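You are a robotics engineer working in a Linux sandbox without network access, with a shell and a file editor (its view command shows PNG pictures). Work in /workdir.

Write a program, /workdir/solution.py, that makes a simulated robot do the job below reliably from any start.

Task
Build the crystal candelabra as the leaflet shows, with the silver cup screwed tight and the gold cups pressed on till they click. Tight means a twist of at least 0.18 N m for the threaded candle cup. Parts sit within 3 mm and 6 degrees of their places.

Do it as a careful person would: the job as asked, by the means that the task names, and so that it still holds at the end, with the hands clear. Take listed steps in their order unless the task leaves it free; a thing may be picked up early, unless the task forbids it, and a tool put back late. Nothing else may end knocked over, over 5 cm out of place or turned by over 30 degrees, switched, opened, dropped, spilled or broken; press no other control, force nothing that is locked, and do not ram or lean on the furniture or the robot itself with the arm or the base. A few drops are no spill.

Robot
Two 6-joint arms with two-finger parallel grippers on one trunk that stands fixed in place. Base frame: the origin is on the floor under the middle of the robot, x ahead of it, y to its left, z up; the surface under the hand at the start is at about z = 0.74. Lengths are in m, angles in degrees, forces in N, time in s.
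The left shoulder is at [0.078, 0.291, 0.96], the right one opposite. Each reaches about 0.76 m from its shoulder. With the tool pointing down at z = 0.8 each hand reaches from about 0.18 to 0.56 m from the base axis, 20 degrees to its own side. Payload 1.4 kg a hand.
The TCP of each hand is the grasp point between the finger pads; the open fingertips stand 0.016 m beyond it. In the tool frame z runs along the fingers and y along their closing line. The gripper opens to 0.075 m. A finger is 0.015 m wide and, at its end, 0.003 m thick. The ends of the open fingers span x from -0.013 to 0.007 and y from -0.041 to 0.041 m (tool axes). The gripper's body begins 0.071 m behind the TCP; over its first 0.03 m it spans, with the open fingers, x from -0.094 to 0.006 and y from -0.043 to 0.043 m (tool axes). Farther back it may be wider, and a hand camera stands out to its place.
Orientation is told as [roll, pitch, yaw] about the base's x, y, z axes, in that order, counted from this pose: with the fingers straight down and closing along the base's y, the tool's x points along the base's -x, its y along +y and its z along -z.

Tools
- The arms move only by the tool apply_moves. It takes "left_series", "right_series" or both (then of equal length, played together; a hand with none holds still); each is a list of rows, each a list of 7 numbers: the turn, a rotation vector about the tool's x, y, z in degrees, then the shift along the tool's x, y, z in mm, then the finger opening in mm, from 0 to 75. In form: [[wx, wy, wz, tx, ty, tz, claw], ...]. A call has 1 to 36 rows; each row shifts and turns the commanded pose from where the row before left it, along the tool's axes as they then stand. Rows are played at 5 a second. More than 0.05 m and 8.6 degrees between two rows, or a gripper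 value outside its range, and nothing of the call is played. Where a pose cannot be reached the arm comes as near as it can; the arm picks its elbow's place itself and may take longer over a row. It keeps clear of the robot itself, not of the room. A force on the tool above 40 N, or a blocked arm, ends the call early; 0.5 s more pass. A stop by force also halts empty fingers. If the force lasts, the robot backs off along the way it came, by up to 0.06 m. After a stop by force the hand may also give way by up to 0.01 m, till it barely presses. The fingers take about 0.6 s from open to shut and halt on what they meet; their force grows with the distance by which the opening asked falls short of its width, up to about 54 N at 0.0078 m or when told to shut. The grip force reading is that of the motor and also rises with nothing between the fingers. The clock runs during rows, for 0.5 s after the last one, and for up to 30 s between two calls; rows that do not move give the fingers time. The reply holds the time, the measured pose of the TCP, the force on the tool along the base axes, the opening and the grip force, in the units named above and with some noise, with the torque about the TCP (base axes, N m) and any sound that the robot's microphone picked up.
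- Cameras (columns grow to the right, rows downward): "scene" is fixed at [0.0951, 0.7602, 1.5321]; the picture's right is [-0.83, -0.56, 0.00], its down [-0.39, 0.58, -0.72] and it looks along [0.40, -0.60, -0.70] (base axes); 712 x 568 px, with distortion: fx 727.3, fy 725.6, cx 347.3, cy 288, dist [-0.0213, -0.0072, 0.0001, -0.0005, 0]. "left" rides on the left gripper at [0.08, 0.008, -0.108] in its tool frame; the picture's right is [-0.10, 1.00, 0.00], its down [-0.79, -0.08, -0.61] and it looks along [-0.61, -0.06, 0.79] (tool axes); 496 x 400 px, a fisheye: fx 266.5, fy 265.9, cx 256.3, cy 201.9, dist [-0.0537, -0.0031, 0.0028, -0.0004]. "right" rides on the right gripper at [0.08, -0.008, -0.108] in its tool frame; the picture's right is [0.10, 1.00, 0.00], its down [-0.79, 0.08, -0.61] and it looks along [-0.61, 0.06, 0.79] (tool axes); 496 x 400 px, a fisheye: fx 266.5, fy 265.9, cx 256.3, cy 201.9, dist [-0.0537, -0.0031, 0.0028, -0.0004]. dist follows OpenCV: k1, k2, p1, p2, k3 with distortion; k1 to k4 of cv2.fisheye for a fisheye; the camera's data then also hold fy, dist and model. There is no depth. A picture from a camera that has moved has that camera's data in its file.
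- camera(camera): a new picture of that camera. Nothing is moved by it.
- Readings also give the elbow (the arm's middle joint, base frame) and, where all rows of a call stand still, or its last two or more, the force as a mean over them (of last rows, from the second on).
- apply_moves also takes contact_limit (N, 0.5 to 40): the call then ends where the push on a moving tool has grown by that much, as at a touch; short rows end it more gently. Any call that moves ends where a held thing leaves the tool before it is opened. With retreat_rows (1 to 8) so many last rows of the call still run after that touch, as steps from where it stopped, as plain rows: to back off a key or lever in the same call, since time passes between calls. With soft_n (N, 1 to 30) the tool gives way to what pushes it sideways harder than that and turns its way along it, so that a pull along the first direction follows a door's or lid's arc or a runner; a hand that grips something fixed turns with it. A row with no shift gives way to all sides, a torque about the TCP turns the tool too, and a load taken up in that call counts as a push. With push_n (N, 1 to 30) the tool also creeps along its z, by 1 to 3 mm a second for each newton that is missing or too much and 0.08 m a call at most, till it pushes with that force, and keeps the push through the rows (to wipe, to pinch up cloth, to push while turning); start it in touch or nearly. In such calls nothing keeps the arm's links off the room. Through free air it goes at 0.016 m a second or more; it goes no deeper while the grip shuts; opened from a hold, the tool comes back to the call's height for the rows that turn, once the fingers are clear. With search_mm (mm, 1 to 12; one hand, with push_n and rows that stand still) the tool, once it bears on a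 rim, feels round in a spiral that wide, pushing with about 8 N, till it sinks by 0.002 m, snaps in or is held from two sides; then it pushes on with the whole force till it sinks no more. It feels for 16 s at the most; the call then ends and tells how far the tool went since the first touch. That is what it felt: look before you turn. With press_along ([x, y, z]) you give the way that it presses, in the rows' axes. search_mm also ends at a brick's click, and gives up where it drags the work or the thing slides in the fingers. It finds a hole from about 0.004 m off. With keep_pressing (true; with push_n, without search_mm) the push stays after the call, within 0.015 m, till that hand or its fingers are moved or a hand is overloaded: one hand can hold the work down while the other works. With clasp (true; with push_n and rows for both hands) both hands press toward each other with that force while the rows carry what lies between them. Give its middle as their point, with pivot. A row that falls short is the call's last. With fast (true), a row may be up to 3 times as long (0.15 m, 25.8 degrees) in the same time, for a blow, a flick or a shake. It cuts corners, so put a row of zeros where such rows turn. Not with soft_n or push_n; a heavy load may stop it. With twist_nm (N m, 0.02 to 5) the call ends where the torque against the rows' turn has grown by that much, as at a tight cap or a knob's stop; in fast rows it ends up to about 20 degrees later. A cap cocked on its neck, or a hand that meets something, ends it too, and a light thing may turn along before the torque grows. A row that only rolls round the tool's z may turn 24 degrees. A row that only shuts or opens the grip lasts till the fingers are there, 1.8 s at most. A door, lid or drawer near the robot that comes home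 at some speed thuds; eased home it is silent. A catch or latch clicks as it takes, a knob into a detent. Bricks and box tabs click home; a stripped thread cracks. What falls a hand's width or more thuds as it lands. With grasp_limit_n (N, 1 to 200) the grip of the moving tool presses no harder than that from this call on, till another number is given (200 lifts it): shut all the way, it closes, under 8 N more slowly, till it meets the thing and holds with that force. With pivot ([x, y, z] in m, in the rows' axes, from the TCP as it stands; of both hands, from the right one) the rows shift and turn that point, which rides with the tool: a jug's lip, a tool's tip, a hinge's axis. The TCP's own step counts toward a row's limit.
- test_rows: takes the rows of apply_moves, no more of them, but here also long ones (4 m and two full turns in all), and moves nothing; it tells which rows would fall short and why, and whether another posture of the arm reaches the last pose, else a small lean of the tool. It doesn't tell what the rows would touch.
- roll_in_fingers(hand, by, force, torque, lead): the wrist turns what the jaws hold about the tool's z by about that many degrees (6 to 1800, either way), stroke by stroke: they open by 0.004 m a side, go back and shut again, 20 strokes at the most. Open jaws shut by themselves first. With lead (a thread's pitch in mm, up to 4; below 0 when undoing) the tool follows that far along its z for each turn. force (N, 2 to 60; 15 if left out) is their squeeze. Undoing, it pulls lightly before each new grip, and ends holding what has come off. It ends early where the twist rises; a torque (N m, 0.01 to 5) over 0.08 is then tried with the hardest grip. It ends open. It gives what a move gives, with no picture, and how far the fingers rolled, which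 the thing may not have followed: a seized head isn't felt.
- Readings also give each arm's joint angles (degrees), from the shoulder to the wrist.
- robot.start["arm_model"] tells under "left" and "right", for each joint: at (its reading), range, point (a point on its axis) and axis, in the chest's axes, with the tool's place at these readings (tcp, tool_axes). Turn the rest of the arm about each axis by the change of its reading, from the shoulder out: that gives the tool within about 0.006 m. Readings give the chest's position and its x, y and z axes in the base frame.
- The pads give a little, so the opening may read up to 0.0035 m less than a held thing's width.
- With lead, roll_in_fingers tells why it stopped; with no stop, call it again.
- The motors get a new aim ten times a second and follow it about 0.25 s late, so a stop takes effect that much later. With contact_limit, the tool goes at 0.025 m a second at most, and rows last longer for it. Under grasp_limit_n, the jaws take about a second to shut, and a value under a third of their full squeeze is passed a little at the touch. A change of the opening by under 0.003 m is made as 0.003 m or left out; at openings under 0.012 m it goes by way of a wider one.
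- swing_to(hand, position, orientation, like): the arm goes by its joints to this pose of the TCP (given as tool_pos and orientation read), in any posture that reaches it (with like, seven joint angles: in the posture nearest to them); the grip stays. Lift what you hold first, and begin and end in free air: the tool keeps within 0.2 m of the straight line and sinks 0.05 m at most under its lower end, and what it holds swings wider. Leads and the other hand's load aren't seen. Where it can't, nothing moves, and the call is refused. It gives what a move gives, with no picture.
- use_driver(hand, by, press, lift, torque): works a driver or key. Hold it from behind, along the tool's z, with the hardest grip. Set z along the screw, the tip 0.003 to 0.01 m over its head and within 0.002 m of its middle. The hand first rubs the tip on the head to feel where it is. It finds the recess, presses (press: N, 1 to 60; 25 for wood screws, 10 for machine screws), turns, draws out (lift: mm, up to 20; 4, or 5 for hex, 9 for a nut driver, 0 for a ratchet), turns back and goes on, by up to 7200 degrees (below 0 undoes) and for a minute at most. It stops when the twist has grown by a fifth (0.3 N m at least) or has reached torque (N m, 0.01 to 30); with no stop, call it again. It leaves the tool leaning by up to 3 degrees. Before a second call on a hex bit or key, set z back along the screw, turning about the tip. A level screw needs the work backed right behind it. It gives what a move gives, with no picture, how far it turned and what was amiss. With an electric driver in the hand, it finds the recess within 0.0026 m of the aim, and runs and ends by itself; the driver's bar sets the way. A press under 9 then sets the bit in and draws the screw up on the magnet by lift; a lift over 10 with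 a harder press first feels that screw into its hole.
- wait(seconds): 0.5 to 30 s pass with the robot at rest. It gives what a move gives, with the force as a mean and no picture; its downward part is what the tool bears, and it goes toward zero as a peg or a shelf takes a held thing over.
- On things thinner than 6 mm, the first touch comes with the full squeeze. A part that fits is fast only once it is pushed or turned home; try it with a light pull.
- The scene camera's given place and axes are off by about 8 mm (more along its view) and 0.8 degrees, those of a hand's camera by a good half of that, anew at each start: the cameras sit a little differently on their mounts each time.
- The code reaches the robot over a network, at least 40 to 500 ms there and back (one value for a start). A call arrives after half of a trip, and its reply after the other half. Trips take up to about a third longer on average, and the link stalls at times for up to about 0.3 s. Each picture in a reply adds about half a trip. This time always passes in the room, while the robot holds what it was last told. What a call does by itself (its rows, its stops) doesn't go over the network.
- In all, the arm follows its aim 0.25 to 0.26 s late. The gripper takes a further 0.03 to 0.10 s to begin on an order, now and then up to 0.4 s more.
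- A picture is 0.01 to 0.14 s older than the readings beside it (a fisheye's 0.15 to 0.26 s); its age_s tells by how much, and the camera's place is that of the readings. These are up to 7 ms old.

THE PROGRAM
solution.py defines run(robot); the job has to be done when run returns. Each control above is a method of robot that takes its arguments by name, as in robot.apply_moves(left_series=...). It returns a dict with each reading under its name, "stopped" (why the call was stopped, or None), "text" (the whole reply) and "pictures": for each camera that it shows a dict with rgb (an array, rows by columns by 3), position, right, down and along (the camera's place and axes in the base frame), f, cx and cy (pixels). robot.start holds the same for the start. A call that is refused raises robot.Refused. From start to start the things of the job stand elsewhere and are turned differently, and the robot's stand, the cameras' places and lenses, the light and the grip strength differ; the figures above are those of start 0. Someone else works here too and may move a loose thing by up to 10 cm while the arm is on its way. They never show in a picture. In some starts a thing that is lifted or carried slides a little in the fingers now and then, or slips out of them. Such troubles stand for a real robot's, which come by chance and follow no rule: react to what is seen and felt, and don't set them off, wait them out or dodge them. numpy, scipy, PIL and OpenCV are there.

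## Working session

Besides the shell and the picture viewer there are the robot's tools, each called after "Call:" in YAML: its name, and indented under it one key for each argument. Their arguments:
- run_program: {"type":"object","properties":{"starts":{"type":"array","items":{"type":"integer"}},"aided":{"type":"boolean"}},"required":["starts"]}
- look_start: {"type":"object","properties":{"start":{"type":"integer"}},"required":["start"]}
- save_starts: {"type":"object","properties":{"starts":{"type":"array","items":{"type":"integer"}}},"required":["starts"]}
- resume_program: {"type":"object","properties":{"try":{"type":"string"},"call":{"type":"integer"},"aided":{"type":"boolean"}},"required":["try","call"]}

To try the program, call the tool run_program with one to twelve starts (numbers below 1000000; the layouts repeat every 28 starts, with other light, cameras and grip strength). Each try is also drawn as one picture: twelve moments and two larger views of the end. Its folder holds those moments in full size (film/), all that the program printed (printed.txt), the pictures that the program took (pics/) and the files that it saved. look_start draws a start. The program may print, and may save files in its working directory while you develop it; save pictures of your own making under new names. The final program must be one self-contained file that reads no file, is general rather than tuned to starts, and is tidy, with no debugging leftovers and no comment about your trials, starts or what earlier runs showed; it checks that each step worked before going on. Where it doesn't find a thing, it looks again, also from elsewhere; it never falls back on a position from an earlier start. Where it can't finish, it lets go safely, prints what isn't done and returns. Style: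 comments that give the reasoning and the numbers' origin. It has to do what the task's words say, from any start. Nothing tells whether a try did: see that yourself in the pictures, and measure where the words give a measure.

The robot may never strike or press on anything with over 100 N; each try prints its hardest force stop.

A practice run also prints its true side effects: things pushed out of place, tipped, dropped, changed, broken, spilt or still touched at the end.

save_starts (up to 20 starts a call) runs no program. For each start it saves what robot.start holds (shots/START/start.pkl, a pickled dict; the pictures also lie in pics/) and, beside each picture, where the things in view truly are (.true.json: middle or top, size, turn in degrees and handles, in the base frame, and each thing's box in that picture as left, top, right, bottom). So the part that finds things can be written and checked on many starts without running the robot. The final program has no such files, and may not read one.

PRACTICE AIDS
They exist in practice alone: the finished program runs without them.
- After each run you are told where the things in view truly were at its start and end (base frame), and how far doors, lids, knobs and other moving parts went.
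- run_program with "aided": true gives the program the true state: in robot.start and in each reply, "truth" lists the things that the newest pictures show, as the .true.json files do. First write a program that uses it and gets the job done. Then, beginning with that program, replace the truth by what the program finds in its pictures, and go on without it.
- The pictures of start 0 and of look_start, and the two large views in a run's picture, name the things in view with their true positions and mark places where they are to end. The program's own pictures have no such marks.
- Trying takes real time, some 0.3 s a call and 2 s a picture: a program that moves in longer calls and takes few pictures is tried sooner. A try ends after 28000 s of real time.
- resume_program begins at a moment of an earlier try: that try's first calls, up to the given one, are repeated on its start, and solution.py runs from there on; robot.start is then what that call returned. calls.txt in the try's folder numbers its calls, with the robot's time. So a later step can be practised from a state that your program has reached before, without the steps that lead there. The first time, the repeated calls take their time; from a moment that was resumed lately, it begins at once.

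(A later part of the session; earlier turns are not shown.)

Call:
run_program:
  starts: [38,41,69,68,66,45,46,47]

```text
start 38: the program ran to its end; ended at 4036 s after 2223 calls; force stops 0; side effects: none; picture: runs/053_start38/film.png
truly, at the start (base frame, m): candelabra foot middle [0.534, 0.028, 0.825], turned 90.0 degrees; large crystal ball middle [0.526, 0.147, 0.757], turned 78.0 degrees; spacer ring middle [0.397, -0.008, 0.747], turned 137.0 degrees; large crystal ball middle [0.472, -0.215, 0.757], turned -89.0 degrees; cross arm middle [0.375, 0.175, 0.761], turned -90.0 degrees; small crystal ball middle [0.617, 0.415, 0.755], turned -127.0 degrees; drip dish middle [0.382, -0.214, 0.746], turned -97.0 degrees; drip dish middle [0.278, -0.229, 0.746], turned -47.0 degrees; drip dish middle [0.376, -0.407, 0.746], turned 22.0 degrees; taper candle middle [0.573, -0.168, 0.798], turned -97.0 degrees; taper candle middle [0.566, -0.23, 0.798], turned -97.0 degrees; taper candle middle [0.558, -0.291, 0.798], turned -97.0 degrees; crystal drop middle [0.36, 0.422, 0.746], turned 43.0 degrees; crystal drop middle [0.526, 0.36, 0.746], turned -81.0 degrees; crystal drop middle [0.447, 0.382, 0.746], turned -132.0 degrees; crystal drop middle [0.299, -0.021, 0.746], turned -69.0 degrees
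truly, at the end (base frame, m): candelabra foot middle [0.324, -0.037, 0.825], turned 114.0 degrees; large crystal ball middle [0.324, -0.037, 0.831], turned 35.0 degrees; spacer ring middle [0.324, -0.038, 0.807], turned 135.0 degrees; large crystal ball middle [0.324, -0.037, 0.783], turned -54.0 degrees; cross arm middle [0.324, -0.037, 0.869], turned -92.0 degrees; small crystal ball middle [0.324, -0.037, 0.879], turned 171.0 degrees; drip dish middle [0.327, 0.083, 0.882], turned -29.0 degrees; drip dish middle [0.321, -0.158, 0.882], turned -79.0 degrees; drip dish middle [0.325, -0.037, 0.9], turned 90.0 degrees; taper candle middle [0.32, -0.158, 0.947], turned -80.0 degrees; taper candle middle [0.328, 0.082, 0.947], turned -42.0 degrees; taper candle middle [0.324, -0.037, 0.971], turned -41.0 degrees; crystal drop middle [0.264, -0.036, 0.841], turned 114.0 degrees; crystal drop middle [0.326, 0.023, 0.841], turned 38.0 degrees; crystal drop middle [0.323, -0.098, 0.841], turned -125.0 degrees; push-on candle cup middle [0.321, -0.157, 0.899], turned -159.0 degrees
4  0.74] ['drop']
[2220] still lost ['drop']
Trouble: no drop is to be found.
Giving up: too many tries have failed.
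Not done: 1 x drop
                                                                                                                                                                                                                                                                                                                                                                                                                                                                                                                                                                                                                                                                                                                                                                                                                                                                                                                                                                                                                                                                                                                                                                                                                                                                                                                                                                                                                                                                                                                                                                                                                                                                                                                                                                                                                                                                                                                                                                                                                                                                                
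END steps 18 calls 2223 t 4036.4 cpu 395 
@1088/s18 no drop is to be found.
@1257/s18 no drop is to be found.
@1417/s18 no drop is to be found.
@1587/s18 no drop is to be found.
@1745/s18 no drop is to be found.
@1903/s18 no drop is to be found.
@2062/s18 no drop is to be found.
@2220/s18 no drop is to be found.
@2220/s18 Giving up: too many tries have failed.

start 41: the program ran to its end; ended at 1460 s after 972 calls; force stops 0; side effects: none; picture: runs/053_start41/film.png
truly, at the start (base frame, m): candelabra foot middle [0.514, -0.022, 0.825], turned 54.0 degrees; large crystal ball middle [0.532, 0.133, 0.757], turned 83.0 degrees; spacer ring middle [0.21, 0.066, 0.747], turned 19.0 degrees; large crystal ball middle [0.345, 0.525, 0.757], turned 23.0 degrees; cross arm middle [0.297, 0.282, 0.761], turned -96.0 degrees; small crystal ball middle [0.666, 0.319, 0.755], turned 60.0 degrees; drip dish middle [0.282, -0.194, 0.746], turned 19.0 degrees; drip dish middle [0.292, -0.31, 0.746], turned 101.0 degrees; drip dish middle [0.295, -0.082, 0.746], turned 73.0 degrees; taper candle middle [0.558, -0.181, 0.798], turned -99.0 degrees; taper candle middle [0.548, -0.242, 0.798], turned -99.0 degrees; taper candle middle [0.538, -0.303, 0.798], turned -99.0 degrees; crystal drop middle [0.43, 0.469, 0.746], turned 67.0 degrees; crystal drop middle [0.478, 0.328, 0.746], turned -30.0 degrees; crystal drop middle [0.433, 0.226, 0.746], turned 44.0 degrees; crystal drop middle [0.348, 0.031, 0.746], turned 86.0 degrees
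truly, at the end (base frame, m): candelabra foot middle [0.401, 0.153, 0.825], turned 92.0 degrees; large crystal ball middle [0.4, 0.153, 0.783], turned 87.0 degrees; spacer ring middle [0.4, 0.153, 0.807], turned -75.0 degrees; large crystal ball middle [0.4, 0.153, 0.831], turned -43.0 degrees; cross arm middle [0.4, 0.154, 0.869], turned -95.0 degrees; small crystal ball middle [0.401, 0.153, 0.879], turned 84.0 degrees; drip dish middle [0.411, 0.274, 0.882], turned 77.0 degrees; drip dish middle [0.39, 0.034, 0.882], turned 97.0 degrees; drip dish middle [0.401, 0.153, 0.9], turned 108.0 degrees; taper candle middle [0.412, 0.274, 0.947], turned -68.0 degrees; taper candle middle [0.389, 0.034, 0.947], turned -59.0 degrees; taper candle middle [0.401, 0.153, 0.971], turned -49.0 degrees; crystal drop middle [0.396, 0.093, 0.841], turned 69.0 degrees; crystal drop middle [0.34, 0.159, 0.841], turned -50.0 degrees; crystal drop middle [0.459, 0.149, 0.841], turned 52.0 degrees; crystal drop middle [0.406, 0.214, 0.841], turned 109.0 degrees
old cup s=0.41 n=265 d=[ 0.18 -0.13  0.14] r=[0. 0. 0.]
[969] locate candle 0.57 [-0.14  0.14 -0.45] 0.4
   fit@[968, 969] foot s=0.43 n=2240 d=[-0.24 -0.9  -0.22] r=[0. 0. 0.]; cross arm s=0.43 n=4262 d=[-0.2  -0.03 -0.3 ] r=[-0.31 -0.1  -0.13]
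   fit@[968, 969] candle s=0.65 n=222 d=[ 0.11 -0.17  0.  ] r=[0.1  0.22 0.  ]; gold cup s=0.58 n=542 d=[ 0.12 -0.07 -0.35] r=[0. 0. 0.]
[969] locate candle 0.65 [-0.21 -0.01  0.35] 0.2
The candelabra is built.
                                                                                                                                                                                                                                                                                                                                                                                                                                                                                                                                                                                                                                                                                                                                                                                                                                                                                                                                                                                                                                                                                                                                                                                                                                                                                                                                                                                                                                                                                                                                                                                                                                                                                                                                                                                                                                                                                                                                                                                                                                                                                
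END steps 19 calls 972 t 1459.7 cpu 211

start 69: the program ran to its end; ended at 1861 s after 984 calls; force stops 0; side effects: none; picture: runs/053_start69/film.png
truly, at the start (base frame, m): candelabra foot middle [0.514, -0.022, 0.825], turned 54.0 degrees; large crystal ball middle [0.532, 0.133, 0.757], turned 83.0 degrees; spacer ring middle [0.21, 0.066, 0.747], turned 19.0 degrees; large crystal ball middle [0.345, 0.525, 0.757], turned 23.0 degrees; cross arm middle [0.297, 0.282, 0.761], turned -96.0 degrees; small crystal ball middle [0.666, 0.319, 0.755], turned 60.0 degrees; drip dish middle [0.282, -0.194, 0.746], turned 19.0 degrees; drip dish middle [0.293, -0.31, 0.746], turned 101.0 degrees; drip dish middle [0.295, -0.082, 0.746], turned 73.0 degrees; taper candle middle [0.558, -0.18, 0.798], turned -99.0 degrees; taper candle middle [0.548, -0.242, 0.798], turned -99.0 degrees; taper candle middle [0.538, -0.303, 0.798], turned -99.0 degrees; crystal drop middle [0.429, 0.469, 0.746], turned 67.0 degrees; crystal drop middle [0.478, 0.328, 0.746], turned -30.0 degrees; crystal drop middle [0.433, 0.226, 0.746], turned 44.0 degrees; crystal drop middle [0.348, 0.032, 0.746], turned 86.0 degrees
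truly, at the end (base frame, m): candelabra foot middle [0.398, 0.156, 0.825], turned 88.0 degrees; large crystal ball middle [0.398, 0.156, 0.831], turned 91.0 degrees; spacer ring middle [0.398, 0.156, 0.807], turned -71.0 degrees; large crystal ball middle [0.398, 0.156, 0.783], turned -37.0 degrees; cross arm middle [0.397, 0.157, 0.869], turned -89.0 degrees; small crystal ball middle [0.398, 0.156, 0.879], turned 88.0 degrees; drip dish middle [0.394, 0.276, 0.882], turned 89.0 degrees; drip dish middle [0.4, 0.036, 0.882], turned 100.0 degrees; drip dish middle [0.397, 0.156, 0.9], turned 111.0 degrees; taper candle middle [0.394, 0.277, 0.947], turned -59.0 degrees; taper candle middle [0.4, 0.036, 0.947], turned -60.0 degrees; taper candle middle [0.398, 0.156, 0.971], turned -49.0 degrees; crystal drop middle [0.398, 0.097, 0.841], turned 73.0 degrees; crystal drop middle [0.337, 0.155, 0.841], turned 137.0 degrees; crystal drop middle [0.457, 0.158, 0.841], turned 89.0 degrees; crystal drop middle [0.395, 0.217, 0.841], turned 103.0 degrees
]; gold cup s=0.39 n=318 d=[ 0.27 -0.18  0.26] r=[0. 0. 0.]
[981] locate candle 0.5 [-0.57  0.03 -0.48] 0.4
   fit@[980, 981] foot s=0.38 n=2330 d=[ 0.51 -0.44 -0.61] r=[0. 0. 0.]; cross arm s=0.42 n=4450 d=[-0.09 -0.2  -0.49] r=[-0.22 -0.09 -0.  ]
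   fit@[980, 981] candle s=0.58 n=100 d=[0.14 0.04 0.  ] r=[0.25 0.12 0.  ]; gold cup s=0.57 n=442 d=[ 0.31  0.1  -0.35] r=[0. 0. 0.]
[981] locate candle 0.58 [-0.28  0.18  0.35] 0.0
The candelabra is built.
                                                                                                                                                                                                                                                                                                                                                                                                                                                                                                                                                                                                                                                                                                                                                                                                                                                                                                                                                                                                                                                                                                                                                                                                                                                                                                                                                                                                                                                                                                                                                                                                                                                                                                                                                                                                                                                                                                                                                                                                                                                                                
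END steps 19 calls 984 t 1861.2 cpu 220

start 68: the program ran to its end; ended at 1614 s after 998 calls; force stops 0; side effects: none; picture: runs/053_start68/film.png
truly, at the start (base frame, m): candelabra foot middle [0.438, -0.011, 0.825], turned -178.0 degrees; large crystal ball middle [0.442, 0.554, 0.757], turned -89.0 degrees; spacer ring middle [0.362, 0.119, 0.747], turned 87.0 degrees; large crystal ball middle [0.601, 0.175, 0.757], turned -69.0 degrees; cross arm middle [0.333, 0.3, 0.761], turned 80.0 degrees; small crystal ball middle [0.495, 0.174, 0.755], turned -47.0 degrees; drip dish middle [0.425, -0.136, 0.746], turned 40.0 degrees; drip dish middle [0.391, -0.286, 0.746], turned -121.0 degrees; drip dish middle [0.282, 0.0, 0.746], turned 63.0 degrees; taper candle middle [0.553, -0.054, 0.798], turned -87.0 degrees; taper candle middle [0.556, -0.116, 0.798], turned -87.0 degrees; taper candle middle [0.559, -0.178, 0.798], turned -87.0 degrees; crystal drop middle [0.48, 0.348, 0.746], turned -98.0 degrees; crystal drop middle [0.477, 0.428, 0.746], turned -100.0 degrees; crystal drop middle [0.728, 0.402, 0.746], turned -2.0 degrees; crystal drop middle [0.673, 0.398, 0.746], turned -6.0 degrees
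truly, at the end (base frame, m): candelabra foot middle [0.33, -0.02, 0.825], turned -161.0 degrees; large crystal ball middle [0.33, -0.02, 0.831], turned -179.0 degrees; spacer ring middle [0.33, -0.019, 0.807], turned 66.0 degrees; large crystal ball middle [0.33, -0.019, 0.783], turned -97.0 degrees; cross arm middle [0.33, -0.019, 0.869], turned 88.0 degrees; small crystal ball middle [0.331, -0.02, 0.879], turned -79.0 degrees; drip dish middle [0.326, -0.139, 0.882], turned 49.0 degrees; drip dish middle [0.334, 0.1, 0.882], turned -64.0 degrees; drip dish middle [0.33, -0.019, 0.9], turned 62.0 degrees; taper candle middle [0.33, -0.02, 0.971], turned -101.0 degrees; taper candle middle [0.334, 0.101, 0.947], turned -90.0 degrees; taper candle middle [0.326, -0.14, 0.947], turned -70.0 degrees; crystal drop middle [0.389, -0.021, 0.841], turned -17.0 degrees; crystal drop middle [0.333, 0.042, 0.841], turned 142.0 degrees; crystal drop middle [0.329, -0.078, 0.841], turned 151.0 degrees; crystal drop middle [0.27, -0.016, 0.841], turned -11.0 degrees
 r=[0. 0. 0.]
[994] locate candle 0.4 [-0.95 -0.95 -0.4 ] 0.7
   fit@[993, 994] foot s=0.41 n=2633 d=[-0.44  0.   -0.59] r=[0. 0. 0.]; cross arm s=0.44 n=3587 d=[-0.43  0.19 -0.67] r=[ 0.01  0.27 -0.04]
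   fit@[993, 994] candle s=0.46 n=666 d=[-0.79 -1.19 -0.19] r=[ 1.24 -0.85  0.  ]; gold cup s=0.51 n=427 d=[0.12 0.44 0.46] r=[0. 0. 0.]
[994] locate candle 0.46 [-0.12 -0.48 -0.64] 1.4
The candelabra is built.
                                                                                                                                                                                                                                                                                                                                                                                                                                                                                                                                                                                                                                                                                                                                                                                                                                                                                                                                                                                                                                                                                                                                                                                                                                                                                                                                                                                                                                                                                                                                                                                                                                                                                                                                                                                                                                                                                                                                                                                                                                                                                
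END steps 19 calls 998 t 1613.5 cpu 239 
@470/s8 the drop is no longer where it was.

start 66: the program ran to its end; ended at 1334 s after 919 calls; force stops 0; side effects: none; picture: runs/053_start66/film.png
truly, at the start (base frame, m): candelabra foot middle [0.534, 0.028, 0.825], turned 90.0 degrees; large crystal ball middle [0.526, 0.147, 0.757], turned 78.0 degrees; spacer ring middle [0.397, -0.008, 0.747], turned 137.0 degrees; large crystal ball middle [0.472, -0.215, 0.757], turned -89.0 degrees; cross arm middle [0.375, 0.175, 0.761], turned -90.0 degrees; small crystal ball middle [0.617, 0.415, 0.755], turned -127.0 degrees; drip dish middle [0.382, -0.214, 0.746], turned -97.0 degrees; drip dish middle [0.278, -0.229, 0.746], turned -47.0 degrees; drip dish middle [0.376, -0.407, 0.746], turned 22.0 degrees; taper candle middle [0.573, -0.168, 0.798], turned -97.0 degrees; taper candle middle [0.566, -0.23, 0.798], turned -97.0 degrees; taper candle middle [0.558, -0.291, 0.798], turned -97.0 degrees; crystal drop middle [0.36, 0.422, 0.746], turned 43.0 degrees; crystal drop middle [0.526, 0.36, 0.746], turned -81.0 degrees; crystal drop middle [0.447, 0.382, 0.746], turned -132.0 degrees; crystal drop middle [0.299, -0.021, 0.746], turned -69.0 degrees
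truly, at the end (base frame, m): candelabra foot middle [0.327, -0.035, 0.825], turned 115.0 degrees; large crystal ball middle [0.327, -0.035, 0.831], turned 34.0 degrees; spacer ring middle [0.327, -0.035, 0.807], turned 136.0 degrees; large crystal ball middle [0.327, -0.035, 0.783], turned -62.0 degrees; cross arm middle [0.327, -0.035, 0.869], turned -91.0 degrees; small crystal ball middle [0.327, -0.035, 0.879], turned 169.0 degrees; drip dish middle [0.324, -0.154, 0.882], turned -47.0 degrees; drip dish middle [0.329, 0.085, 0.882], turned -9.0 degrees; drip dish middle [0.327, -0.036, 0.9], turned 80.0 degrees; taper candle middle [0.324, -0.155, 0.947], turned -79.0 degrees; taper candle middle [0.33, 0.085, 0.947], turned -49.0 degrees; taper candle middle [0.327, -0.035, 0.971], turned -49.0 degrees; crystal drop middle [0.386, -0.036, 0.841], turned 8.0 degrees; crystal drop middle [0.266, -0.033, 0.841], turned 116.0 degrees; crystal drop middle [0.328, 0.026, 0.841], turned 38.0 degrees; crystal drop middle [0.325, -0.095, 0.841], turned -160.0 degrees
; gold cup s=0.57 n=425 d=[ 0.45 -0.21  0.18] r=[0. 0. 0.]
[915] locate candle 0.44 [-0.05  0.78 -0.52] 0.6
   fit@[914, 915] foot s=0.41 n=2795 d=[-0.01 -0.63 -0.07] r=[0. 0. 0.]; cross arm s=0.39 n=4103 d=[-0.61  0.04 -0.3 ] r=[0.07 0.15 0.05]
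   fit@[914, 915] candle s=0.46 n=737 d=[-0.74 -0.58 -0.57] r=[ 1.76 -1.11  0.  ]; gold cup s=0.57 n=353 d=[0.3  0.32 0.04] r=[0. 0. 0.]
[915] locate candle 0.46 [-0.01  0.72 -0.57] 2.1
The candelabra is built.
                                                                                                                                                                                                                                                                                                                                                                                                                                                                                                                                                                                                                                                                                                                                                                                                                                                                                                                                                                                                                                                                                                                                                                                                                                                                                                                                                                                                                                                                                                                                                                                                                                                                                                                                                                                                                                                                                                                                                                                                                                                                                
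END steps 19 calls 919 t 1334.4 cpu 208

start 45: the program ran to its end; ended at 1380 s after 931 calls; force stops 0; side effects: none; picture: runs/053_start45/film.png
truly, at the start (base frame, m): candelabra foot middle [0.523, 0.004, 0.825], turned -80.0 degrees; large crystal ball middle [0.458, 0.463, 0.757], turned 89.0 degrees; spacer ring middle [0.532, -0.159, 0.747], turned 110.0 degrees; large crystal ball middle [0.366, -0.074, 0.757], turned 19.0 degrees; cross arm middle [0.386, 0.279, 0.761], turned 92.0 degrees; small crystal ball middle [0.653, 0.079, 0.755], turned -164.0 degrees; drip dish middle [0.417, -0.235, 0.746], turned 25.0 degrees; drip dish middle [0.314, -0.181, 0.746], turned 130.0 degrees; drip dish middle [0.494, -0.362, 0.746], turned -51.0 degrees; taper candle middle [0.595, -0.213, 0.798], turned -90.0 degrees; taper candle middle [0.594, -0.275, 0.798], turned -90.0 degrees; taper candle middle [0.594, -0.337, 0.798], turned -90.0 degrees; crystal drop middle [0.456, 0.267, 0.746], turned 97.0 degrees; crystal drop middle [0.521, 0.207, 0.746], turned -81.0 degrees; crystal drop middle [0.565, 0.479, 0.746], turned 50.0 degrees; crystal drop middle [0.426, -0.115, 0.746], turned 29.0 degrees
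truly, at the end (base frame, m): candelabra foot middle [0.318, 0.054, 0.825], turned -47.0 degrees; large crystal ball middle [0.318, 0.053, 0.783], turned 37.0 degrees; spacer ring middle [0.317, 0.054, 0.807], turned 140.0 degrees; large crystal ball middle [0.318, 0.054, 0.831], turned 30.0 degrees; cross arm middle [0.317, 0.054, 0.869], turned 90.0 degrees; small crystal ball middle [0.317, 0.054, 0.879], turned -177.0 degrees; drip dish middle [0.317, 0.053, 0.9], turned 63.0 degrees; drip dish middle [0.316, -0.066, 0.882], turned 139.0 degrees; drip dish middle [0.317, 0.174, 0.882], turned 14.0 degrees; taper candle middle [0.317, -0.067, 0.947], turned -61.0 degrees; taper candle middle [0.318, 0.053, 0.971], turned -40.0 degrees; taper candle middle [0.318, 0.174, 0.947], turned -30.0 degrees; crystal drop middle [0.316, 0.113, 0.841], turned 123.0 degrees; crystal drop middle [0.316, -0.006, 0.841], turned 137.0 degrees; crystal drop middle [0.258, 0.054, 0.841], turned -14.0 degrees; crystal drop middle [0.376, 0.054, 0.841], turned 118.0 degrees
old cup s=0.49 n=294 d=[-0.1   0.04  0.5 ] r=[0. 0. 0.]
[927] locate candle 0.49 [ 0.68  0.1  -0.77] 0.8
   fit@[926, 927] foot s=0.37 n=3192 d=[ 0.43 -0.24 -0.39] r=[0. 0. 0.]; cross arm s=0.42 n=4699 d=[-0.38  0.02 -0.79] r=[-0.01  0.2  -0.05]
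   fit@[926, 927] candle s=0.63 n=613 d=[-1.04 -0.18 -1.12] r=[-0.08 -0.32  0.  ]; gold cup s=0.53 n=487 d=[0.08 0.39 0.12] r=[0. 0. 0.]
[927] locate candle 0.63 [-0.82 -0.65 -1.24] 0.2
The candelabra is built.
                                                                                                                                                                                                                                                                                                                                                                                                                                                                                                                                                                                                                                                                                                                                                                                                                                                                                                                                                                                                                                                                                                                                                                                                                                                                                                                                                                                                                                                                                                                                                                                                                                                                                                                                                                                                                                                                                                                                                                                                                                                                                
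END steps 19 calls 931 t 1380.4 cpu 204

start 46: the program ran to its end; ended at 1616 s after 993 calls; force stops 0; side effects: none; picture: runs/053_start46/film.png
truly, at the start (base frame, m): candelabra foot middle [0.458, 0.081, 0.825], turned -88.0 degrees; large crystal ball middle [0.424, 0.354, 0.757], turned -35.0 degrees; spacer ring middle [0.434, 0.568, 0.747], turned -55.0 degrees; large crystal ball middle [0.594, 0.059, 0.757], turned -99.0 degrees; cross arm middle [0.286, 0.4, 0.761], turned -92.0 degrees; small crystal ball middle [0.399, 0.201, 0.755], turned 121.0 degrees; drip dish middle [0.466, -0.073, 0.746], turned -85.0 degrees; drip dish middle [0.28, 0.146, 0.746], turned 97.0 degrees; drip dish middle [0.54, -0.339, 0.746], turned 136.0 degrees; taper candle middle [0.409, -0.169, 0.798], turned -77.0 degrees; taper candle middle [0.423, -0.23, 0.798], turned -77.0 degrees; taper candle middle [0.437, -0.29, 0.798], turned -77.0 degrees; crystal drop middle [0.441, 0.47, 0.746], turned -141.0 degrees; crystal drop middle [0.563, 0.124, 0.746], turned 141.0 degrees; crystal drop middle [0.509, 0.203, 0.746], turned 52.0 degrees; crystal drop middle [0.254, 0.03, 0.746], turned 26.0 degrees
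truly, at the end (base frame, m): candelabra foot middle [0.415, 0.136, 0.825], turned -69.0 degrees; large crystal ball middle [0.416, 0.136, 0.783], turned -68.0 degrees; spacer ring middle [0.415, 0.137, 0.807], turned -116.0 degrees; large crystal ball middle [0.415, 0.136, 0.831], turned -110.0 degrees; cross arm middle [0.415, 0.137, 0.869], turned -91.0 degrees; small crystal ball middle [0.415, 0.136, 0.879], turned 58.0 degrees; drip dish middle [0.416, 0.137, 0.9], turned -65.0 degrees; drip dish middle [0.418, 0.256, 0.882], turned 146.0 degrees; drip dish middle [0.413, 0.016, 0.882], turned 174.0 degrees; taper candle middle [0.417, 0.257, 0.947], turned -21.0 degrees; taper candle middle [0.416, 0.136, 0.971], turned -39.0 degrees; taper candle middle [0.412, 0.016, 0.947], turned -37.0 degrees; crystal drop middle [0.474, 0.135, 0.841], turned 84.0 degrees; crystal drop middle [0.414, 0.078, 0.841], turned -21.0 degrees; crystal drop middle [0.355, 0.138, 0.841], turned 128.0 degrees; crystal drop middle [0.416, 0.197, 0.841], turned 95.0 degrees
0. 0. 0.]
[990] locate candle 0.49 [-0.84  0.38 -1.33] 0.3
   fit@[983, 984] foot s=0.43 n=1668 d=[-0.09  0.52 -0.03] r=[0. 0. 0.]; cross arm s=0.39 n=2896 d=[-0.09  0.54 -0.55] r=[0.2  0.14 0.51]
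   fit@[983, 984] candle s=0.46 n=688 d=[-3.21 -1.64 -0.47] r=[ 0.78 -0.63  0.  ]; gold cup s=0.19 n=411 d=[0.31 0.24 0.44] r=[0. 0. 0.]
[990] locate candle 0.46 [-2.94 -1.16 -0.9 ] 1.1
The candelabra is built.
                                                                                                                                                                                                                                                                                                                                                                                                                                                                                                                                                                                                                                                                                                                                                                                                                                                                                                                                                                                                                                                                                                                                                                                                                                                                                                                                                                                                                                                                                                                                                                                                                                                                                                                                                                                                                                                                                                                                                                                                                                                                                
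END steps 19 calls 993 t 1616.3 cpu 218 
@494/s9 the small ball is no longer where it was.

start 47: the program ran to its end; ended at 1133 s after 539 calls; force stops 0; side effects: none; picture: runs/053_start47/film.png
truly, at the start (base frame, m): candelabra foot middle [0.41, -0.06, 0.825], turned -90.0 degrees; large crystal ball middle [0.382, 0.181, 0.757], turned 9.0 degrees; spacer ring middle [0.366, -0.195, 0.747], turned 158.0 degrees; large crystal ball middle [0.628, 0.235, 0.757], turned 98.0 degrees; cross arm middle [0.24, 0.07, 0.761], turned 85.0 degrees; small crystal ball middle [0.408, 0.409, 0.755], turned 55.0 degrees; drip dish middle [0.274, -0.136, 0.746], turned 73.0 degrees; drip dish middle [0.246, -0.46, 0.746], turned -124.0 degrees; drip dish middle [0.26, -0.338, 0.746], turned 160.0 degrees; taper candle middle [0.362, -0.269, 0.798], turned -88.0 degrees; taper candle middle [0.365, -0.331, 0.798], turned -88.0 degrees; taper candle middle [0.367, -0.393, 0.798], turned -88.0 degrees; crystal drop middle [0.323, 0.303, 0.746], turned -75.0 degrees; crystal drop middle [0.399, 0.097, 0.746], turned -4.0 degrees; crystal drop middle [0.493, 0.339, 0.746], turned -114.0 degrees; threaded candle cup middle [0.518, -0.2, 0.754], turned 140.0 degrees
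truly, at the end (base frame, m): candelabra foot middle [0.357, 0.047, 0.825], turned -59.0 degrees; large crystal ball middle [0.357, 0.047, 0.783], turned -11.0 degrees; spacer ring middle [0.357, 0.048, 0.807], turned 176.0 degrees; large crystal ball middle [0.357, 0.048, 0.831], turned 101.0 degrees; cross arm middle [0.357, 0.047, 0.869], turned 89.0 degrees; small crystal ball middle [0.408, 0.409, 0.755], turned 55.0 degrees; drip dish middle [0.274, -0.136, 0.746], turned 73.0 degrees; drip dish middle [0.246, -0.46, 0.746], turned -124.0 degrees; drip dish middle [0.26, -0.338, 0.746], turned 160.0 degrees; taper candle middle [0.362, -0.269, 0.798], turned -88.0 degrees; taper candle middle [0.365, -0.331, 0.798], turned -88.0 degrees; taper candle middle [0.367, -0.393, 0.798], turned -88.0 degrees; crystal drop middle [0.355, -0.014, 0.841], turned -36.0 degrees; crystal drop middle [0.513, 0.144, 0.746], turned 8.0 degrees; crystal drop middle [0.417, 0.044, 0.841], turned 21.0 degrees; crystal drop middle [0.358, 0.107, 0.841], turned -37.0 degrees
                                                                                                                                                                                                                                                                                                                                                                                                                                                                                                                                                                                                                                                                                                                                                                                                                                                                                                                                                                                                                                                                                                                                                                                                                                                                                                                                                                      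                                                                                                                                                                                                                                                                                                                                                                                                                                                                                                                                                                                                                                                                                      
END steps 8 calls 539 t 1132.5 cpu 741 
@480/s8 the fingers shut to 0.0 mm on the drop.
@509/s8 the fingers shut to 1.0 mm on the drop.
@522/s8 no hand can get hold of the drop.
@524/s8 no hand can get hold of the drop.
@526/s8 no hand can get hold of the drop.
@528/s8 no hand can get hold of the drop.
@530/s8 no hand can get hold of the drop.
@532/s8 no hand can get hold of the drop.
@534/s8 no hand can get hold of the drop.
@536/s8 no hand can get hold of the drop.
@536/s8 Giving up: too many tries have failed.
```

```bash
cd /workdir; cat tmp/lg.sh; ls runs/053_start38 | head -30; grep -v "fit@" runs/053_start38/printed.txt | head -70 | cut -c1-220
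```

```text
#!/bin/bash
# lg.sh RUN from to [f]: log lines between two call numbers (f: with the fits)
python3 - "$@" <<'P'
import sys,re,glob
run,a,b=sys.argv[1],int(sys.argv[2]),int(sys.argv[3]);n=0
for l in open(glob.glob(f'/workdir/runs/{run}/printed.txt')[0]):
    m=re.match(r'\s*(?:fit@)?\[(\d+)',l)
    if m: n=int(m[1])
    if a<=n<=b and not re.search(r'(apply_moves|wait): stops so far: \d+, the hardest at \d+ N$',l.strip()) and l.strip() and (len(sys.argv)>4 or 'fit@' not in l) and 'checkpoint' not in l: print(l.rstrip()[:230])
P
calls.txt
ck_00.pkl
ck_01.pkl
ck_02.pkl
ck_03.pkl
ck_04.pkl
ck_05.pkl
ck_06.pkl
ck_07.pkl
ck_08.pkl
ck_09.pkl
ck_10.pkl
ck_11.pkl
ck_12.pkl
ck_13.pkl
ck_14.pkl
ck_15.pkl
ck_16.pkl
ck_17.pkl
ck_18.pkl
ck_19.pkl
dbg
film
film.png
pics
printed.txt
raw
solution.py
[0] LOOKROUND []
[117] regain candle block [ 0.56 -0.23  0.76] [0. 0. 1.] 0.65
[117] regain empty block [0.58 0.22 0.77] [0. 0. 1.] 0.59
[117] regain cross arm [0.37 0.17 0.77] [0. 0. 1.] 0.54
[117] regain foot [0.53 0.03 0.83] [0. 0. 1.] 0.49
[117] regain spacer ring [ 0.39 -0.01  0.75] [0. 0. 1.] 0.54
[117] regain drip dish [ 0.37 -0.41  0.74] [0. 0. 1.] 0.51
[117] regain drip dish [ 0.38 -0.22  0.74] [0. 0. 1.] 0.5
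[117] regain drip dish [ 0.27 -0.23  0.74] [0. 0. 1.] 0.44
[117] regain small ball [0.61 0.41 0.76] [0. 0. 1.] 0.41
[117] regain large ball [0.52 0.15 0.76] [0. 0. 1.] 0.42
[117] regain large ball [ 0.47 -0.22  0.76] [0. 0. 1.] 0.36
[117] regain drop [0.44 0.38 0.75] [-0.73  0.67  0.1 ] 0.37
[117] regain drop [0.35 0.42 0.75] [ 0.69 -0.72  0.1 ] 0.34
[117] regain gold cup [ 0.48 -0.29  0.75] [-0.35 -0.94  0.  ] 0.35
[117] regain drop [0.52 0.36 0.75] [-0.98 -0.15  0.1 ] 0.31
[117] regain gold cup [ 0.46 -0.1   0.75] [-0.87 -0.49  0.  ] 0.35
[117] regain drop [ 0.29 -0.02  0.74] [-0.92 -0.37  0.1 ] 0.3
[117] regain silver cup [ 0.41 -0.33  0.75] [1.   0.02 0.  ] 0.24
##### 0 foot
== checkpoint 00 at call 117 t=175.1
found cand0.75 cand0.54 cand0.55 cand0.52 empt0.57 cros0.54 foot0.52 spac0.54 drip0.50 drip0.49 drip0.44 smal0.40 larg0.41 larg0.36 drop0.36 drop0.34 gold0.35 drop0.31 gold0.35 drop0.31 silv0.25 lost []
[117] TAKE spacer ring at [ 0.39 -0.01] right cost 0.4 pitch 0 z8 spot [1.  9.5] lean 0 lift 0.0
[126] closed True 27.0 lag [-1.25  0.46  0.98]
[127] SETDOWN spacer ring
[133] set down [ 0.48 -0.4   0.79]
[133] LOOKNEAR [ 0.48 -0.4   0.75] ['spacer ring']
[143] regain spacer ring [ 0.48 -0.4   0.75] [0. 0. 1.] 0.5
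[143] still lost []
[143] TAKE drop at [ 0.29 -0.02] right cost 0.4 pitch -96 z52 spot [1.  9.5] lean 12 lift 0.0
[155] closed True 15.3 lag [-1.48 -0.83  0.57]
[156] SETDOWN drop
[162] set down [ 0.39 -0.51  0.79]
[162] LOOKNEAR [ 0.4  -0.52  0.75] ['drop']
[171] regain drop [ 0.4  -0.52  0.75] [-0.88  0.47  0.1 ] 0.32
[171] still lost []
[171] TAKE foot at [0.53 0.03] right cost 0.0 pitch 36 z138 spot [-2.  1.] lean 36 lift 0.0
[181] closed True 7.2 lag [-0.43  2.45 -1.54]
[184] SETDOWN foot
[192] set down [ 0.3  -0.06  0.89]
== checkpoint 01 at call 194 t=348.1
##### 1 large ball
[194] TAKE large ball at [ 0.47 -0.22] right cost 0.3 pitch 30 z17 spot [0. 6.] lean 30 lift 0.0
[204] closed True 40.8 lag [-0.22  0.88 -0.5 ]
[209] line_up right [-0. -0.  0.]
   [212] displaced left [ 2.32 -2.21 -0.17]
[217] lined [ 0.28 -0.4   3.84] tilt 0.1
[218] lower 6.8 short 1.0 lag [ 0.08 -0.26 -1.36] z 166.0
[219] lower 6.0 short -0.1 lag [ 0.89 -0.18 -1.29] z 159.9
[222] entered large ball 0.39
[223] lower 40.0 short -0.3 lag [ 0.43 -0.34 -0.9 ] z 119.5
[224] lower 35.6 short 0.1 lag [ 0.63 -0.79 -1.03] z 84.0
[229] locate large ball 0.4 [0.55 0.37 0.4 ] 0.3
== checkpoint 02 at call 229 t=397.0
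##### 2 spacer ring
[229] TAKE spacer ring at [ 0.48 -0.4 ] right cost 0.7 pitch 30 z8 spot [ 3.  11.5] lean 30 lift 0.0
[241] closed True 27.0 lag [-0.12  0.49 -0.4 ]
[246] line_up right [-0. -0.  0.]
[257] lined [0.78 0.42 2.37] tilt 0.4
[258] lower 5.4 short 1.0 lag [ 0.26  0.17 -1.39] z 166.4
[259] lower 6.0 short -0.1 lag [ 0.37  0.55 -1.26] z 160.3
[262] entered spacer ring 0.49
[263] lower 40.0 short 0.3 lag [ 0.11  0.39 -1.46] z 120.5
[264] lower 34.7 short 0.3 lag [-0.38  0.94 -1.74] z 86.1
[269] locate spacer ring 0.48 [-0.13 -0.42  0.51] 0.9
== checkpoint 03 at call 269 t=450.9
##### 3 large ball
[269] TAKE large ball at [0.52 0.15] left cost 0.3 pitch 30 z17 spot [0. 6.] lean 30 lift 0.0
[278] closed True 41.1 lag [ 0.33 -0.6  -1.35]
[284] line_up left [-0.  0.  0.]
```

```bash
cd /workdir; cat src/62_survey.py; cat src/60_rig.py
```

```text
# ======================================================================================
# Taking stock of the table, and looking again for what is missed
# ======================================================================================

# Postures of the left arm (degrees; the right one mirrors them) from which its camera covers its half
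# of the table. They were picked to tell as much as can be about the arm's errors, with the hand above
# z = 0.95 (the rod ends at 0.91) and short of the leaflet.
SURVEY = np.array([(-9, -10, 25, 68, 3, -22), (-34, 19, -6, 78, 33, -92), (-30, 33, -30, 72, 14, -106),
                   (8, 49, -48, 67, -1, -110), (-25, 5, 16, 79, -25, -101), (-40, 5, 25, 10, 15, -60),
                   (29, 28, -20, 77, 3, -39), (-4, 22, -10, 78, 0, -26), (-19, 18, -7, 62, 3, 20),
                   (-27, 30, -25, 77, -1, 37), (-45, 12, 5, 30, -5, 10), (-7, 17, 4, 78, 24, 65),
                   (2, 27, -20, 78, 0, 60), (-29, 51, -52, 48, -2, 110), (1, 42, -38, 56, -1, 110),
                   (33, 28, -22, 70, -23, 89), (37, 7, 10, 65, -36, 77), (41, -33, 41, 59, -23, 46),
                   (30, -15, 45, 10, -45, 50)]) * DEG
# What lies on the table, large things first; the tilts (degrees) in which each is laid out, and those in which it
# can also come to rest after a fall. They follow from the sections.
LARGE = {FOOT: 1, CROSS_ARM: 1, EMPTY_BLOCK: 1, CANDLE_BLOCK: 1}
SMALL = {SMALL_BALL: 1, LARGE_BALL: 2, DISH: 3, DROP: 4, RING: 1, GOLD_CUP: 2, SILVER_CUP: 1}
LAID_OUT = {shape: (0,) for shape in COLOURS} | {DROP: (84.5,), GOLD_CUP: (90,), SILVER_CUP: (90, 74), CANDLE: (90,)}
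FALLEN = {DISH: (180,), SMALL_BALL: (81, 47), LARGE_BALL: (75, 43), RING: (90,), GOLD_CUP: (67, 0, 180),
          SILVER_CUP: (0, 180), CANDLE: (0,)}
RESTS = {shape: tilts + FALLEN.get(shape, ()) for shape, tilts in LAID_OUT.items()}
# A find's merit is the score of its fit (less if under 300 pixels of edge show), with some credit for its colours.
# The right thing gets 0.2 to 0.8, a wrong one seldom over 0.15; a likely find is only accepted from close by.
SURE, LIKELY = 0.22, 0.14
LOOKALIKE = {RING: GOLD_CUP, GOLD_CUP: RING}  # alike in colour and width; only the better fit tells them apart


def overlap(a, b):
    return norm(a.middle - b.middle) < 10 * MM or b.distance(a.dots()).min() < -2.5 * MM


def likeliest(doubts):
    """The three best of some spots with merits."""
    return [spot for _, spot in sorted(doubts, key=lambda doubt: -doubt[0])[:3]]


class Surveyor(Rig):
    """Finds things."""

    def __init__(self, robot):
        super().__init__(robot)
        self.barred = False  # the cells of a chart that lie under wide things other than the kit's

    def look_round(self):
        """Pictures of the whole table."""
        pictures = []
        for arm in self.arms.values():
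            self.park(arm.other)
            arm.claw = WIDE_OPEN
            for posture in SURVEY * np.where([1, 0, 0, 0, 1, 1], SIDE[arm.hand], 1):
                if not self.parts or arm.has_room(posture, self.obstacles(arm), 20 * MM):
                    self.travel(arm, posture)
                    pictures.append(self.picture(arm))
        self.park(arm)
        return pictures

    def look_at(self, spot):
        """Steep pictures of a spot on the table from three sides."""
        arm, pictures = self.arms["left" if spot[1] > 0 else "right"], []
        self.park(arm.other)
        for heading in np.array([-60, 180, 60]) * DEG:
            wish = unit(UP + 0.45 * flat(heading))
            self.face(arm, spot * [1, 1, 0] + UP * TABLE, lambda out: 12 * out @ wish, (0.21, 0.45))
            pictures.append(self.picture(arm))
        return pictures

    def confirm(self, part, pictures, edge=70):
        """Fit a resting part where it was: True if it is there, False if not, None if too few pixels of edge show."""
        family = self.family(part)
        others, close = self.others(*family), min(norm(picture.camera.p - part.middle) for picture in pictures) < 0.35
        # A part that has been missed before and found again may just show badly from where the hand looks.
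        least = max(0.45 * min(part.score, 0.45) * 0.75**part.misses, 0.11)
        guess = on_table(family, 3 * MM, 4 * DEG)
        search(guess, pictures, others, 800, 1.5)
        fit([guess], pictures, others)
        there = bool(guess.score > least) if guess.seen > edge * len(pictures) else None
        if not (there and close):  # from far away the place is told no better than it is known
            guess.set(0 * guess.state)
        return there

    def miss(self, part):
        """Count a part as lost because it does not show where it was."""
        part.home, part.misses = (part.pose, part.host), part.misses + 1
        self.lose(part)

    def mind_tall(self, pictures):
        """Miss the tall things that these pictures show to be gone; returns them."""
        tall = [part for part in self.parts if part.shape in TALL and not part.built]
        gone = [part for part in tall if self.confirm(part, pictures, 200) is False]
        for part in gone:
            self.miss(part)
        return gone

    def find(self, chart, rests, rise=0.0):
        """Put lost things where the chart shows them; returns the spots in doubt, with their merits.

        `rests` maps the shapes to their tilts, and `rise` is how far the table's height may be off. All shapes
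        compete for each spot, the best fit first. What is then still missing gets a second round on the rest.
        """
        finds, tried, doubts = [], set(), []
        for _ in range(2):
            wanted = collections.Counter(part.shape for part in self.lost)
            for shape in [shape for shape in rests if wanted[shape] or wanted[LOOKALIKE.get(shape)]]:
                seeds = [(*seed, tilt) for tilt in rests[shape] for seed in chart.seeds(shape, tilt, wanted[shape] + 4)]
                for strength, poses, tilt in seeds:
                    key = (shape, tilt, *np.round(poses[0] @ shape.middle, 2))
                    if key not in tried and strength > 0.5 * max(seed[0] for seed in seeds):
                        guess = try_poses(shape, poses, chart.pictures, self.parts, rise)
                        # A ball that lies aslant looks much like an upright one, and is much rarer.
                        merit = guess.score * min(guess.seen / 300, 1) * (1 if tilt in LAID_OUT[shape] else 0.85)
                        merit += 0.3 * (min(strength, 0.8) - 0.6)
                        finds.append((merit, guess.score, guess.bodies[0]))
                        tried.add(key)
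            taken, doubts = list(self.parts), []
            for merit, score, body in sorted(finds, key=lambda find: -find[0]):
                if any(overlap(body, other) for other in taken):
                    continue
                taken.append(body)
                close = all(norm(picture.camera.p - body.middle) < 0.34 for picture in chart.pictures)
                alike = [part for part in self.lost if part.shape is body.shape]
                for part in sorted(alike, key=lambda part: norm(part.middle - body.middle) if part.pose else 1)[:1]:
                    if merit > (LIKELY if close else SURE):
                        part.score = score
                        self.regain(part, body.pose)
                        chart.erase(body)
                    else:
                        doubts.append((merit, body.middle))
        return doubts

    def seek(self, pictures):
        """Look for all that is lost in these pictures, however it may lie; returns the spots in doubt."""
        chart = Chart(pictures, self.parts, self.barred)
        for part in self.parts:
            chart.erase(part, 3 * MM)
        return likeliest(self.find(chart, RESTS))

    def look_near(self, spot):
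        """See what has changed round a spot."""
        def check(borne):
            near = [part for part in self.parts if not part.built and norm((part.middle - spot)[:2]) < 0.12]
            for part in near:
                if bool(part.host) == borne and self.confirm(part, pictures) is False:
                    self.miss(part)

        pictures = self.look_at(spot)
        check(borne=False)
        self.seek(pictures)
        for part in [part for part in self.lost if part.home and norm((part.home[0].p - spot)[:2]) < 0.15]:
            self.try_home(part, pictures)
        check(borne=True)  # only now is it known where the candles' block stands

    def try_home(self, part, pictures):
        """See whether a lost part is just where it was last at rest."""
        (pose, host), last = part.home, part.pose
        taken = any(overlap(Body(part.shape, pose), other) for other in self.others(host))
        self.regain(part, pose, host)
        if not (there := not taken and self.confirm(part, pictures)):
            self.lose(part)
            part.pose, part.home = last, part.home if there is None else None

    def restock(self, spots, thorough=True):
        """Find what is lost: round these spots, then all over the table, then where a small part may hide."""
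        for spot in spots:
            if self.lost:
                self.look_near(spot)
        if self.lost and thorough:
            self.restock(self.seek(self.look_round()) + self.nooks(), False)

    def nooks(self):
        """Spots beside the large things, behind which a small one may hide."""
        return [part.pose @ (end * part.shape.hull.max(0) * [1.2, 0, 0])
                for part in self.parts if part.shape in (EMPTY_BLOCK, CANDLE_BLOCK, FOOT) for end in (1, -1)]

    def level(self, pictures):
        """Turn and lift the arms' frame so that the things found stand on a level table at its stated height."""
        parts = [part for part in self.parts if not part.host]
        if not parts:
            raise Trouble("nothing of the kit is to be seen")
        places, heights = np.array([part.middle for part in parts]), np.array([height(part) for part in parts])
        middle = places.mean(0)
        slopes = np.c_[places[:, 1] - middle[1], middle[0] - places[:, 0], np.ones(len(parts))]
        *tilt, lift = np.linalg.solve(slopes.T @ slopes + np.diag([0.003, 0.003, 0]), -slopes.T @ heights)
        move = placed(0 * UP).turned(turn(np.r_[tilt, 0]), middle).shifted(UP * lift)
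        for arm in self.arms.values():
            base = move @ arm.model.base
            arm.model.set(np.r_[arm.model.errors[:18], rotvec(base.R), base.p - arm.model.stated.p])
        for picture in pictures:
            picture.camera, picture.tool = move @ picture.camera, move @ picture.tool
            picture.others = [Body(body.shape, move @ body.pose) for body in picture.others]
        for part in self.parts:
            part.pose = part.pose.shifted(move @ part.middle - part.middle)

    def take_stock(self, pictures):
        """Find the kit, and what else is in the way; returns the spots in doubt."""
        self.lost = [Part(shape) for shape, count in {**LARGE, **SMALL}.items() for _ in range(count)]
        block = next(part for part in self.lost if part.shape is CANDLE_BLOCK)
        block.riders = [(Part(CANDLE, host=block), placed(hole * MM)) for hole in CANDLE_HOLES]
        doubts = []
        for shapes, rise in ((LARGE, 4 * MM), (SMALL, 1.5 * MM)):
            doubts += self.find(Chart(pictures, self.parts), {shape: LAID_OUT[shape] for shape in shapes}, rise)
            self.level(pictures)
        for part in self.parts:
            part.pose = part.pose.shifted(UP * (CANDLE_HOLES[0, 2] * MM * bool(part.host) - height(part)))
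            guess, others = on_table([part], 1.5 * MM, 2 * DEG), self.others(part)
            fit([guess], best_views(part, pictures, others, 8), others)
            part.score = guess.score
        chart = Chart(pictures, self.parts)
        for part in self.parts:
            chart.erase(part)
        self.clutter, self.barred = chart.clutter(), chart.wide()
        return likeliest(doubts)

    def survey(self):
        """Calibrate both arms on pictures of the whole table and find the kit in them; returns spots to look at."""
        self.parts, self.lost = [], []
        # Until the table has been seen, anything may stand on it as high as the rod, or as the leaflet at the back.
        across = np.arange(-0.75, 0.75, 0.015)
        self.clutter = np.r_[grid(np.arange(0.2, 0.71, 0.015), across, [0.915]).reshape(-1, 3),
                             grid([0.70], across, np.arange(0.93, 1.1, 0.015)).reshape(-1, 3)]
        pictures, calibration = self.look_round(), Calibration({hand: arm.model for hand, arm in self.arms.items()})
        for picture in pictures:
            calibration.add(picture)
        calibration.solve()
        doubts = self.take_stock(pictures)
        # The chart goes by the majority of the pictures, so what has been moved of late shows only in the last ones.
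        return [part.middle for part in self.mind_tall(pictures[-8:])] + doubts + self.nooks()


# ======================================================================================
# The robot with what it knows of the table
# ======================================================================================

TALL = (FOOT, CANDLE_BLOCK)  # what an arm could run into if it had been moved


class Part(Body):
    """A thing of the kit."""

    def __init__(self, shape, pose=None, host=None):
        super().__init__(shape, pose)
        self.host, self.built = host, False  # the thing that bears it, and whether it is in its final place
        self.place, self.fast = None, False  # where that is on the host, and whether it is pressed or screwed on
        self.score, self.misses = 0.35, 0  # how well its edges showed when it was found, and how often it was missed
        self.home = None  # the pose and the host that it had before it was taken or missed
        self.riders = []  # while it is lost: what it bears, and where

    def __str__(self):
        return self.shape.name

    def veil(self):
        """Dots as high as a tall thing stands, over all the places that it may have been moved to (0.1 m away)."""
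        top = max((place @ part.shape.hull)[:, 2].max() for part, place in self.riders + [(self, placed(0 * UP))])
        dots = grid(*[np.arange(-0.3, 0.3, 0.015)] * 2, [0]).reshape(-1, 3)
        return dots[norm(dots) < 0.13 + 0.1 * bool(self.riders)] + np.r_[self.pose.p[:2], TABLE + top]


class Rig:
    """The two arms, the things whose places are known, and those that are lost."""

    def __init__(self, robot):
        self.robot, self.reading = robot, robot.start
        self.arms = {hand: Arm(self, hand) for hand in HANDS}
        self.parts, self.lost = [], []
        self.clutter = np.zeros((0, 3))  # surface dots of all else that stands on the table
        self.heard, self.at_rest = "", False
        self.attempt = None  # the arm and the posture last chosen for a grip
        self.random = np.random.default_rng(0)  # one stream for all searches, so that a second try differs

    def call(self, control, **arguments):
        """Use a control of the robot and keep its readings; returns why it was stopped, if it was."""
        try:
            self.reading = getattr(self.robot, control)(**arguments)
        except self.robot.Refused as refusal:
            raise Trouble(f"a move was refused ({refusal})") from refusal
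        self.heard, self.at_rest = self.heard + str(self.reading.get("heard", "")), control == "wait"
        return self.reading["stopped"]

    def check_hands(self):
        """Carry the held parts along with the hands; fingers that have shut have lost theirs."""
        for arm in self.arms.values():
            if part := arm.held:
                part.pose = arm.tool @ arm.in_hand
                if arm.gap < 3 * MM:
                    arm.held = None
                    self.lose(part)
                    raise Slip(f"the {part} slipped out of the {arm.hand} hand")

    def rest(self):
        """Let the arms stop creeping, since a picture is up to 0.26 s older than the readings that place it."""
        if not self.at_rest:
            if self.call("wait", seconds=0.5):  # a stop makes the measured pose the commanded one
                for arm in self.arms.values():
                    arm.aim = arm.command(arm.q, arm.load)
            self.check_hands()

    def picture(self, arm):
        self.rest()
        data = self.robot.camera(camera=arm.hand)["pictures"][arm.hand]
        picture = Picture(data, arm.model, arm.gap, arm.other.bodies(), arm.load)
        picture.place(arm.nudge)
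        return picture

    def others(self, *parts):
        return [part for part in self.parts if part not in parts]

    def family(self, part):
        """The part with all that sits on it."""
        return [part] + [member for child in self.parts if child.host is part for member in self.family(child)]

    def lose(self, part):
        """Count a part, with all that it bears, as no longer known."""
        family = self.family(part)
        part.riders = [(rider, part.pose.inv() @ rider.pose) for rider in family[1:]]
        self.parts, self.lost = self.others(*family), self.lost + [part]

    def regain(self, part, pose, host=None):
        """Count a lost part as found at this pose."""
        part.pose, part.host = pose, host
        for rider, place in part.riders:
            rider.pose = pose @ place
        self.parts += [part] + [rider for rider, _ in part.riders]
        self.lost.remove(part)
        self.clutter = self.clutter[part.distance(self.clutter) > 15 * MM]

    def obstacles(self, arm=None, but=(), more=()):
        """What stands on the table and, for a given arm, the other arm too."""
        bodies = self.others(*but, *[a.held for a in self.arms.values()]) + list(more)
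        if arm:
            bodies += arm.other.bodies() + [part for part in [arm.other.held] if part and part not in but]
        return Obstacles([self.clutter] + self.veils() + [body.dots() for body in bodies])

    def veils(self):
        return [part.veil() for part in self.lost if part.pose and part.shape in TALL]

    def park(self, arm):
        """Take an arm to its own side, high over the table and clear of the work."""
        side = SIDE[arm.hand]
        rest = arm.joints(Pose(attitude(10 * DEG * side, 25 * DEG), [0.33, 0.38 * side, 1.03]))
        if np.abs(arm.q - rest).max() > 3 * DEG:
            arm.follow(arm.route(rest, self.obstacles(arm)))

    def make_way(self, arm, postures):
        """The other arm steps aside if it is in the way of these postures."""
        near = Obstacles([body.dots() for body in arm.other.bodies()])
        gap = min(near.gap(body, 0.03).min() for body in arm.bodies(postures, cargo=arm.cargo))
        if gap < 0.02 and not arm.other.held:
            self.park(arm.other)

    def travel(self, arm, q):
        if np.isfinite(q).all():
            self.make_way(arm, joint_line(arm.q, q, 0.03))
        arm.follow(arm.route(q, self.obstacles(arm)))

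    def face(self, arm, spot, merit, far, hiding=(), spots=None, keep_off=(), count=10000):
        """Take an arm to the best of many random places from which its camera sees a spot.

        `merit` rates the directions toward the camera and `far` bounds its distance. The bodies in `hiding`
        must leave most of `spots` in sight, and the arm stays clear of those in `keep_off` too.
        """
        random = self.random
        out = unit(random.normal(size=(count, 3)))
        out[:, 2] = np.abs(out[:, 2]) * 1.15 - 0.15
        out, distance = unit(out), random.uniform(*far, count)
        # The spot is to lie in the half of the picture that the fingers leave free.
        tilt = about(0, random.uniform(8, 26, count) * DEG) @ about(1, random.uniform(-35, 35, count) * DEG)
        down = unit(np.cross(out, random.normal(size=(count, 3))))
        R = np.stack([np.cross(down, -out), down, -out], -1) @ tilt.swapaxes(1, 2)
        q = arm.joints(Pose(R, spot + out * distance[:, None]) @ arm.model.mount.inv())
        cost = strain(arm, q) - merit(out) + 6 * distance + 0.5 * np.nan_to_num(norm((q - arm.q) * JOINT_LEVERS))
        order = np.argsort(cost)[:np.isfinite(cost).sum()]
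        obstacles, spots, failed = self.obstacles(arm, more=keep_off), np.array([spot] if spots is None else spots), []
        for some in (order[first:first + 25] for first in range(0, len(order), 25)):
            for k in some[arm.clearance(q[some], obstacles, cargo=arm.cargo) > 22 * MM]:
                new = len(failed) < 4 and all(norm((q[k] - other) * JOINT_LEVERS) > 0.15 for other in failed)
                if new and hidden(spots, spot + out[k] * distance[k], hiding).mean() < 0.3:
                    try:
                        return self.travel(arm, q[k])
                    except NoWay:
                        failed.append(q[k])
        if count > 10000:
            raise Trouble(f"the {arm.hand} camera has no view of the work")
        return self.face(arm, spot, merit, (far[0], 1.4 * far[1]), hiding, spots, keep_off, 60000)
```

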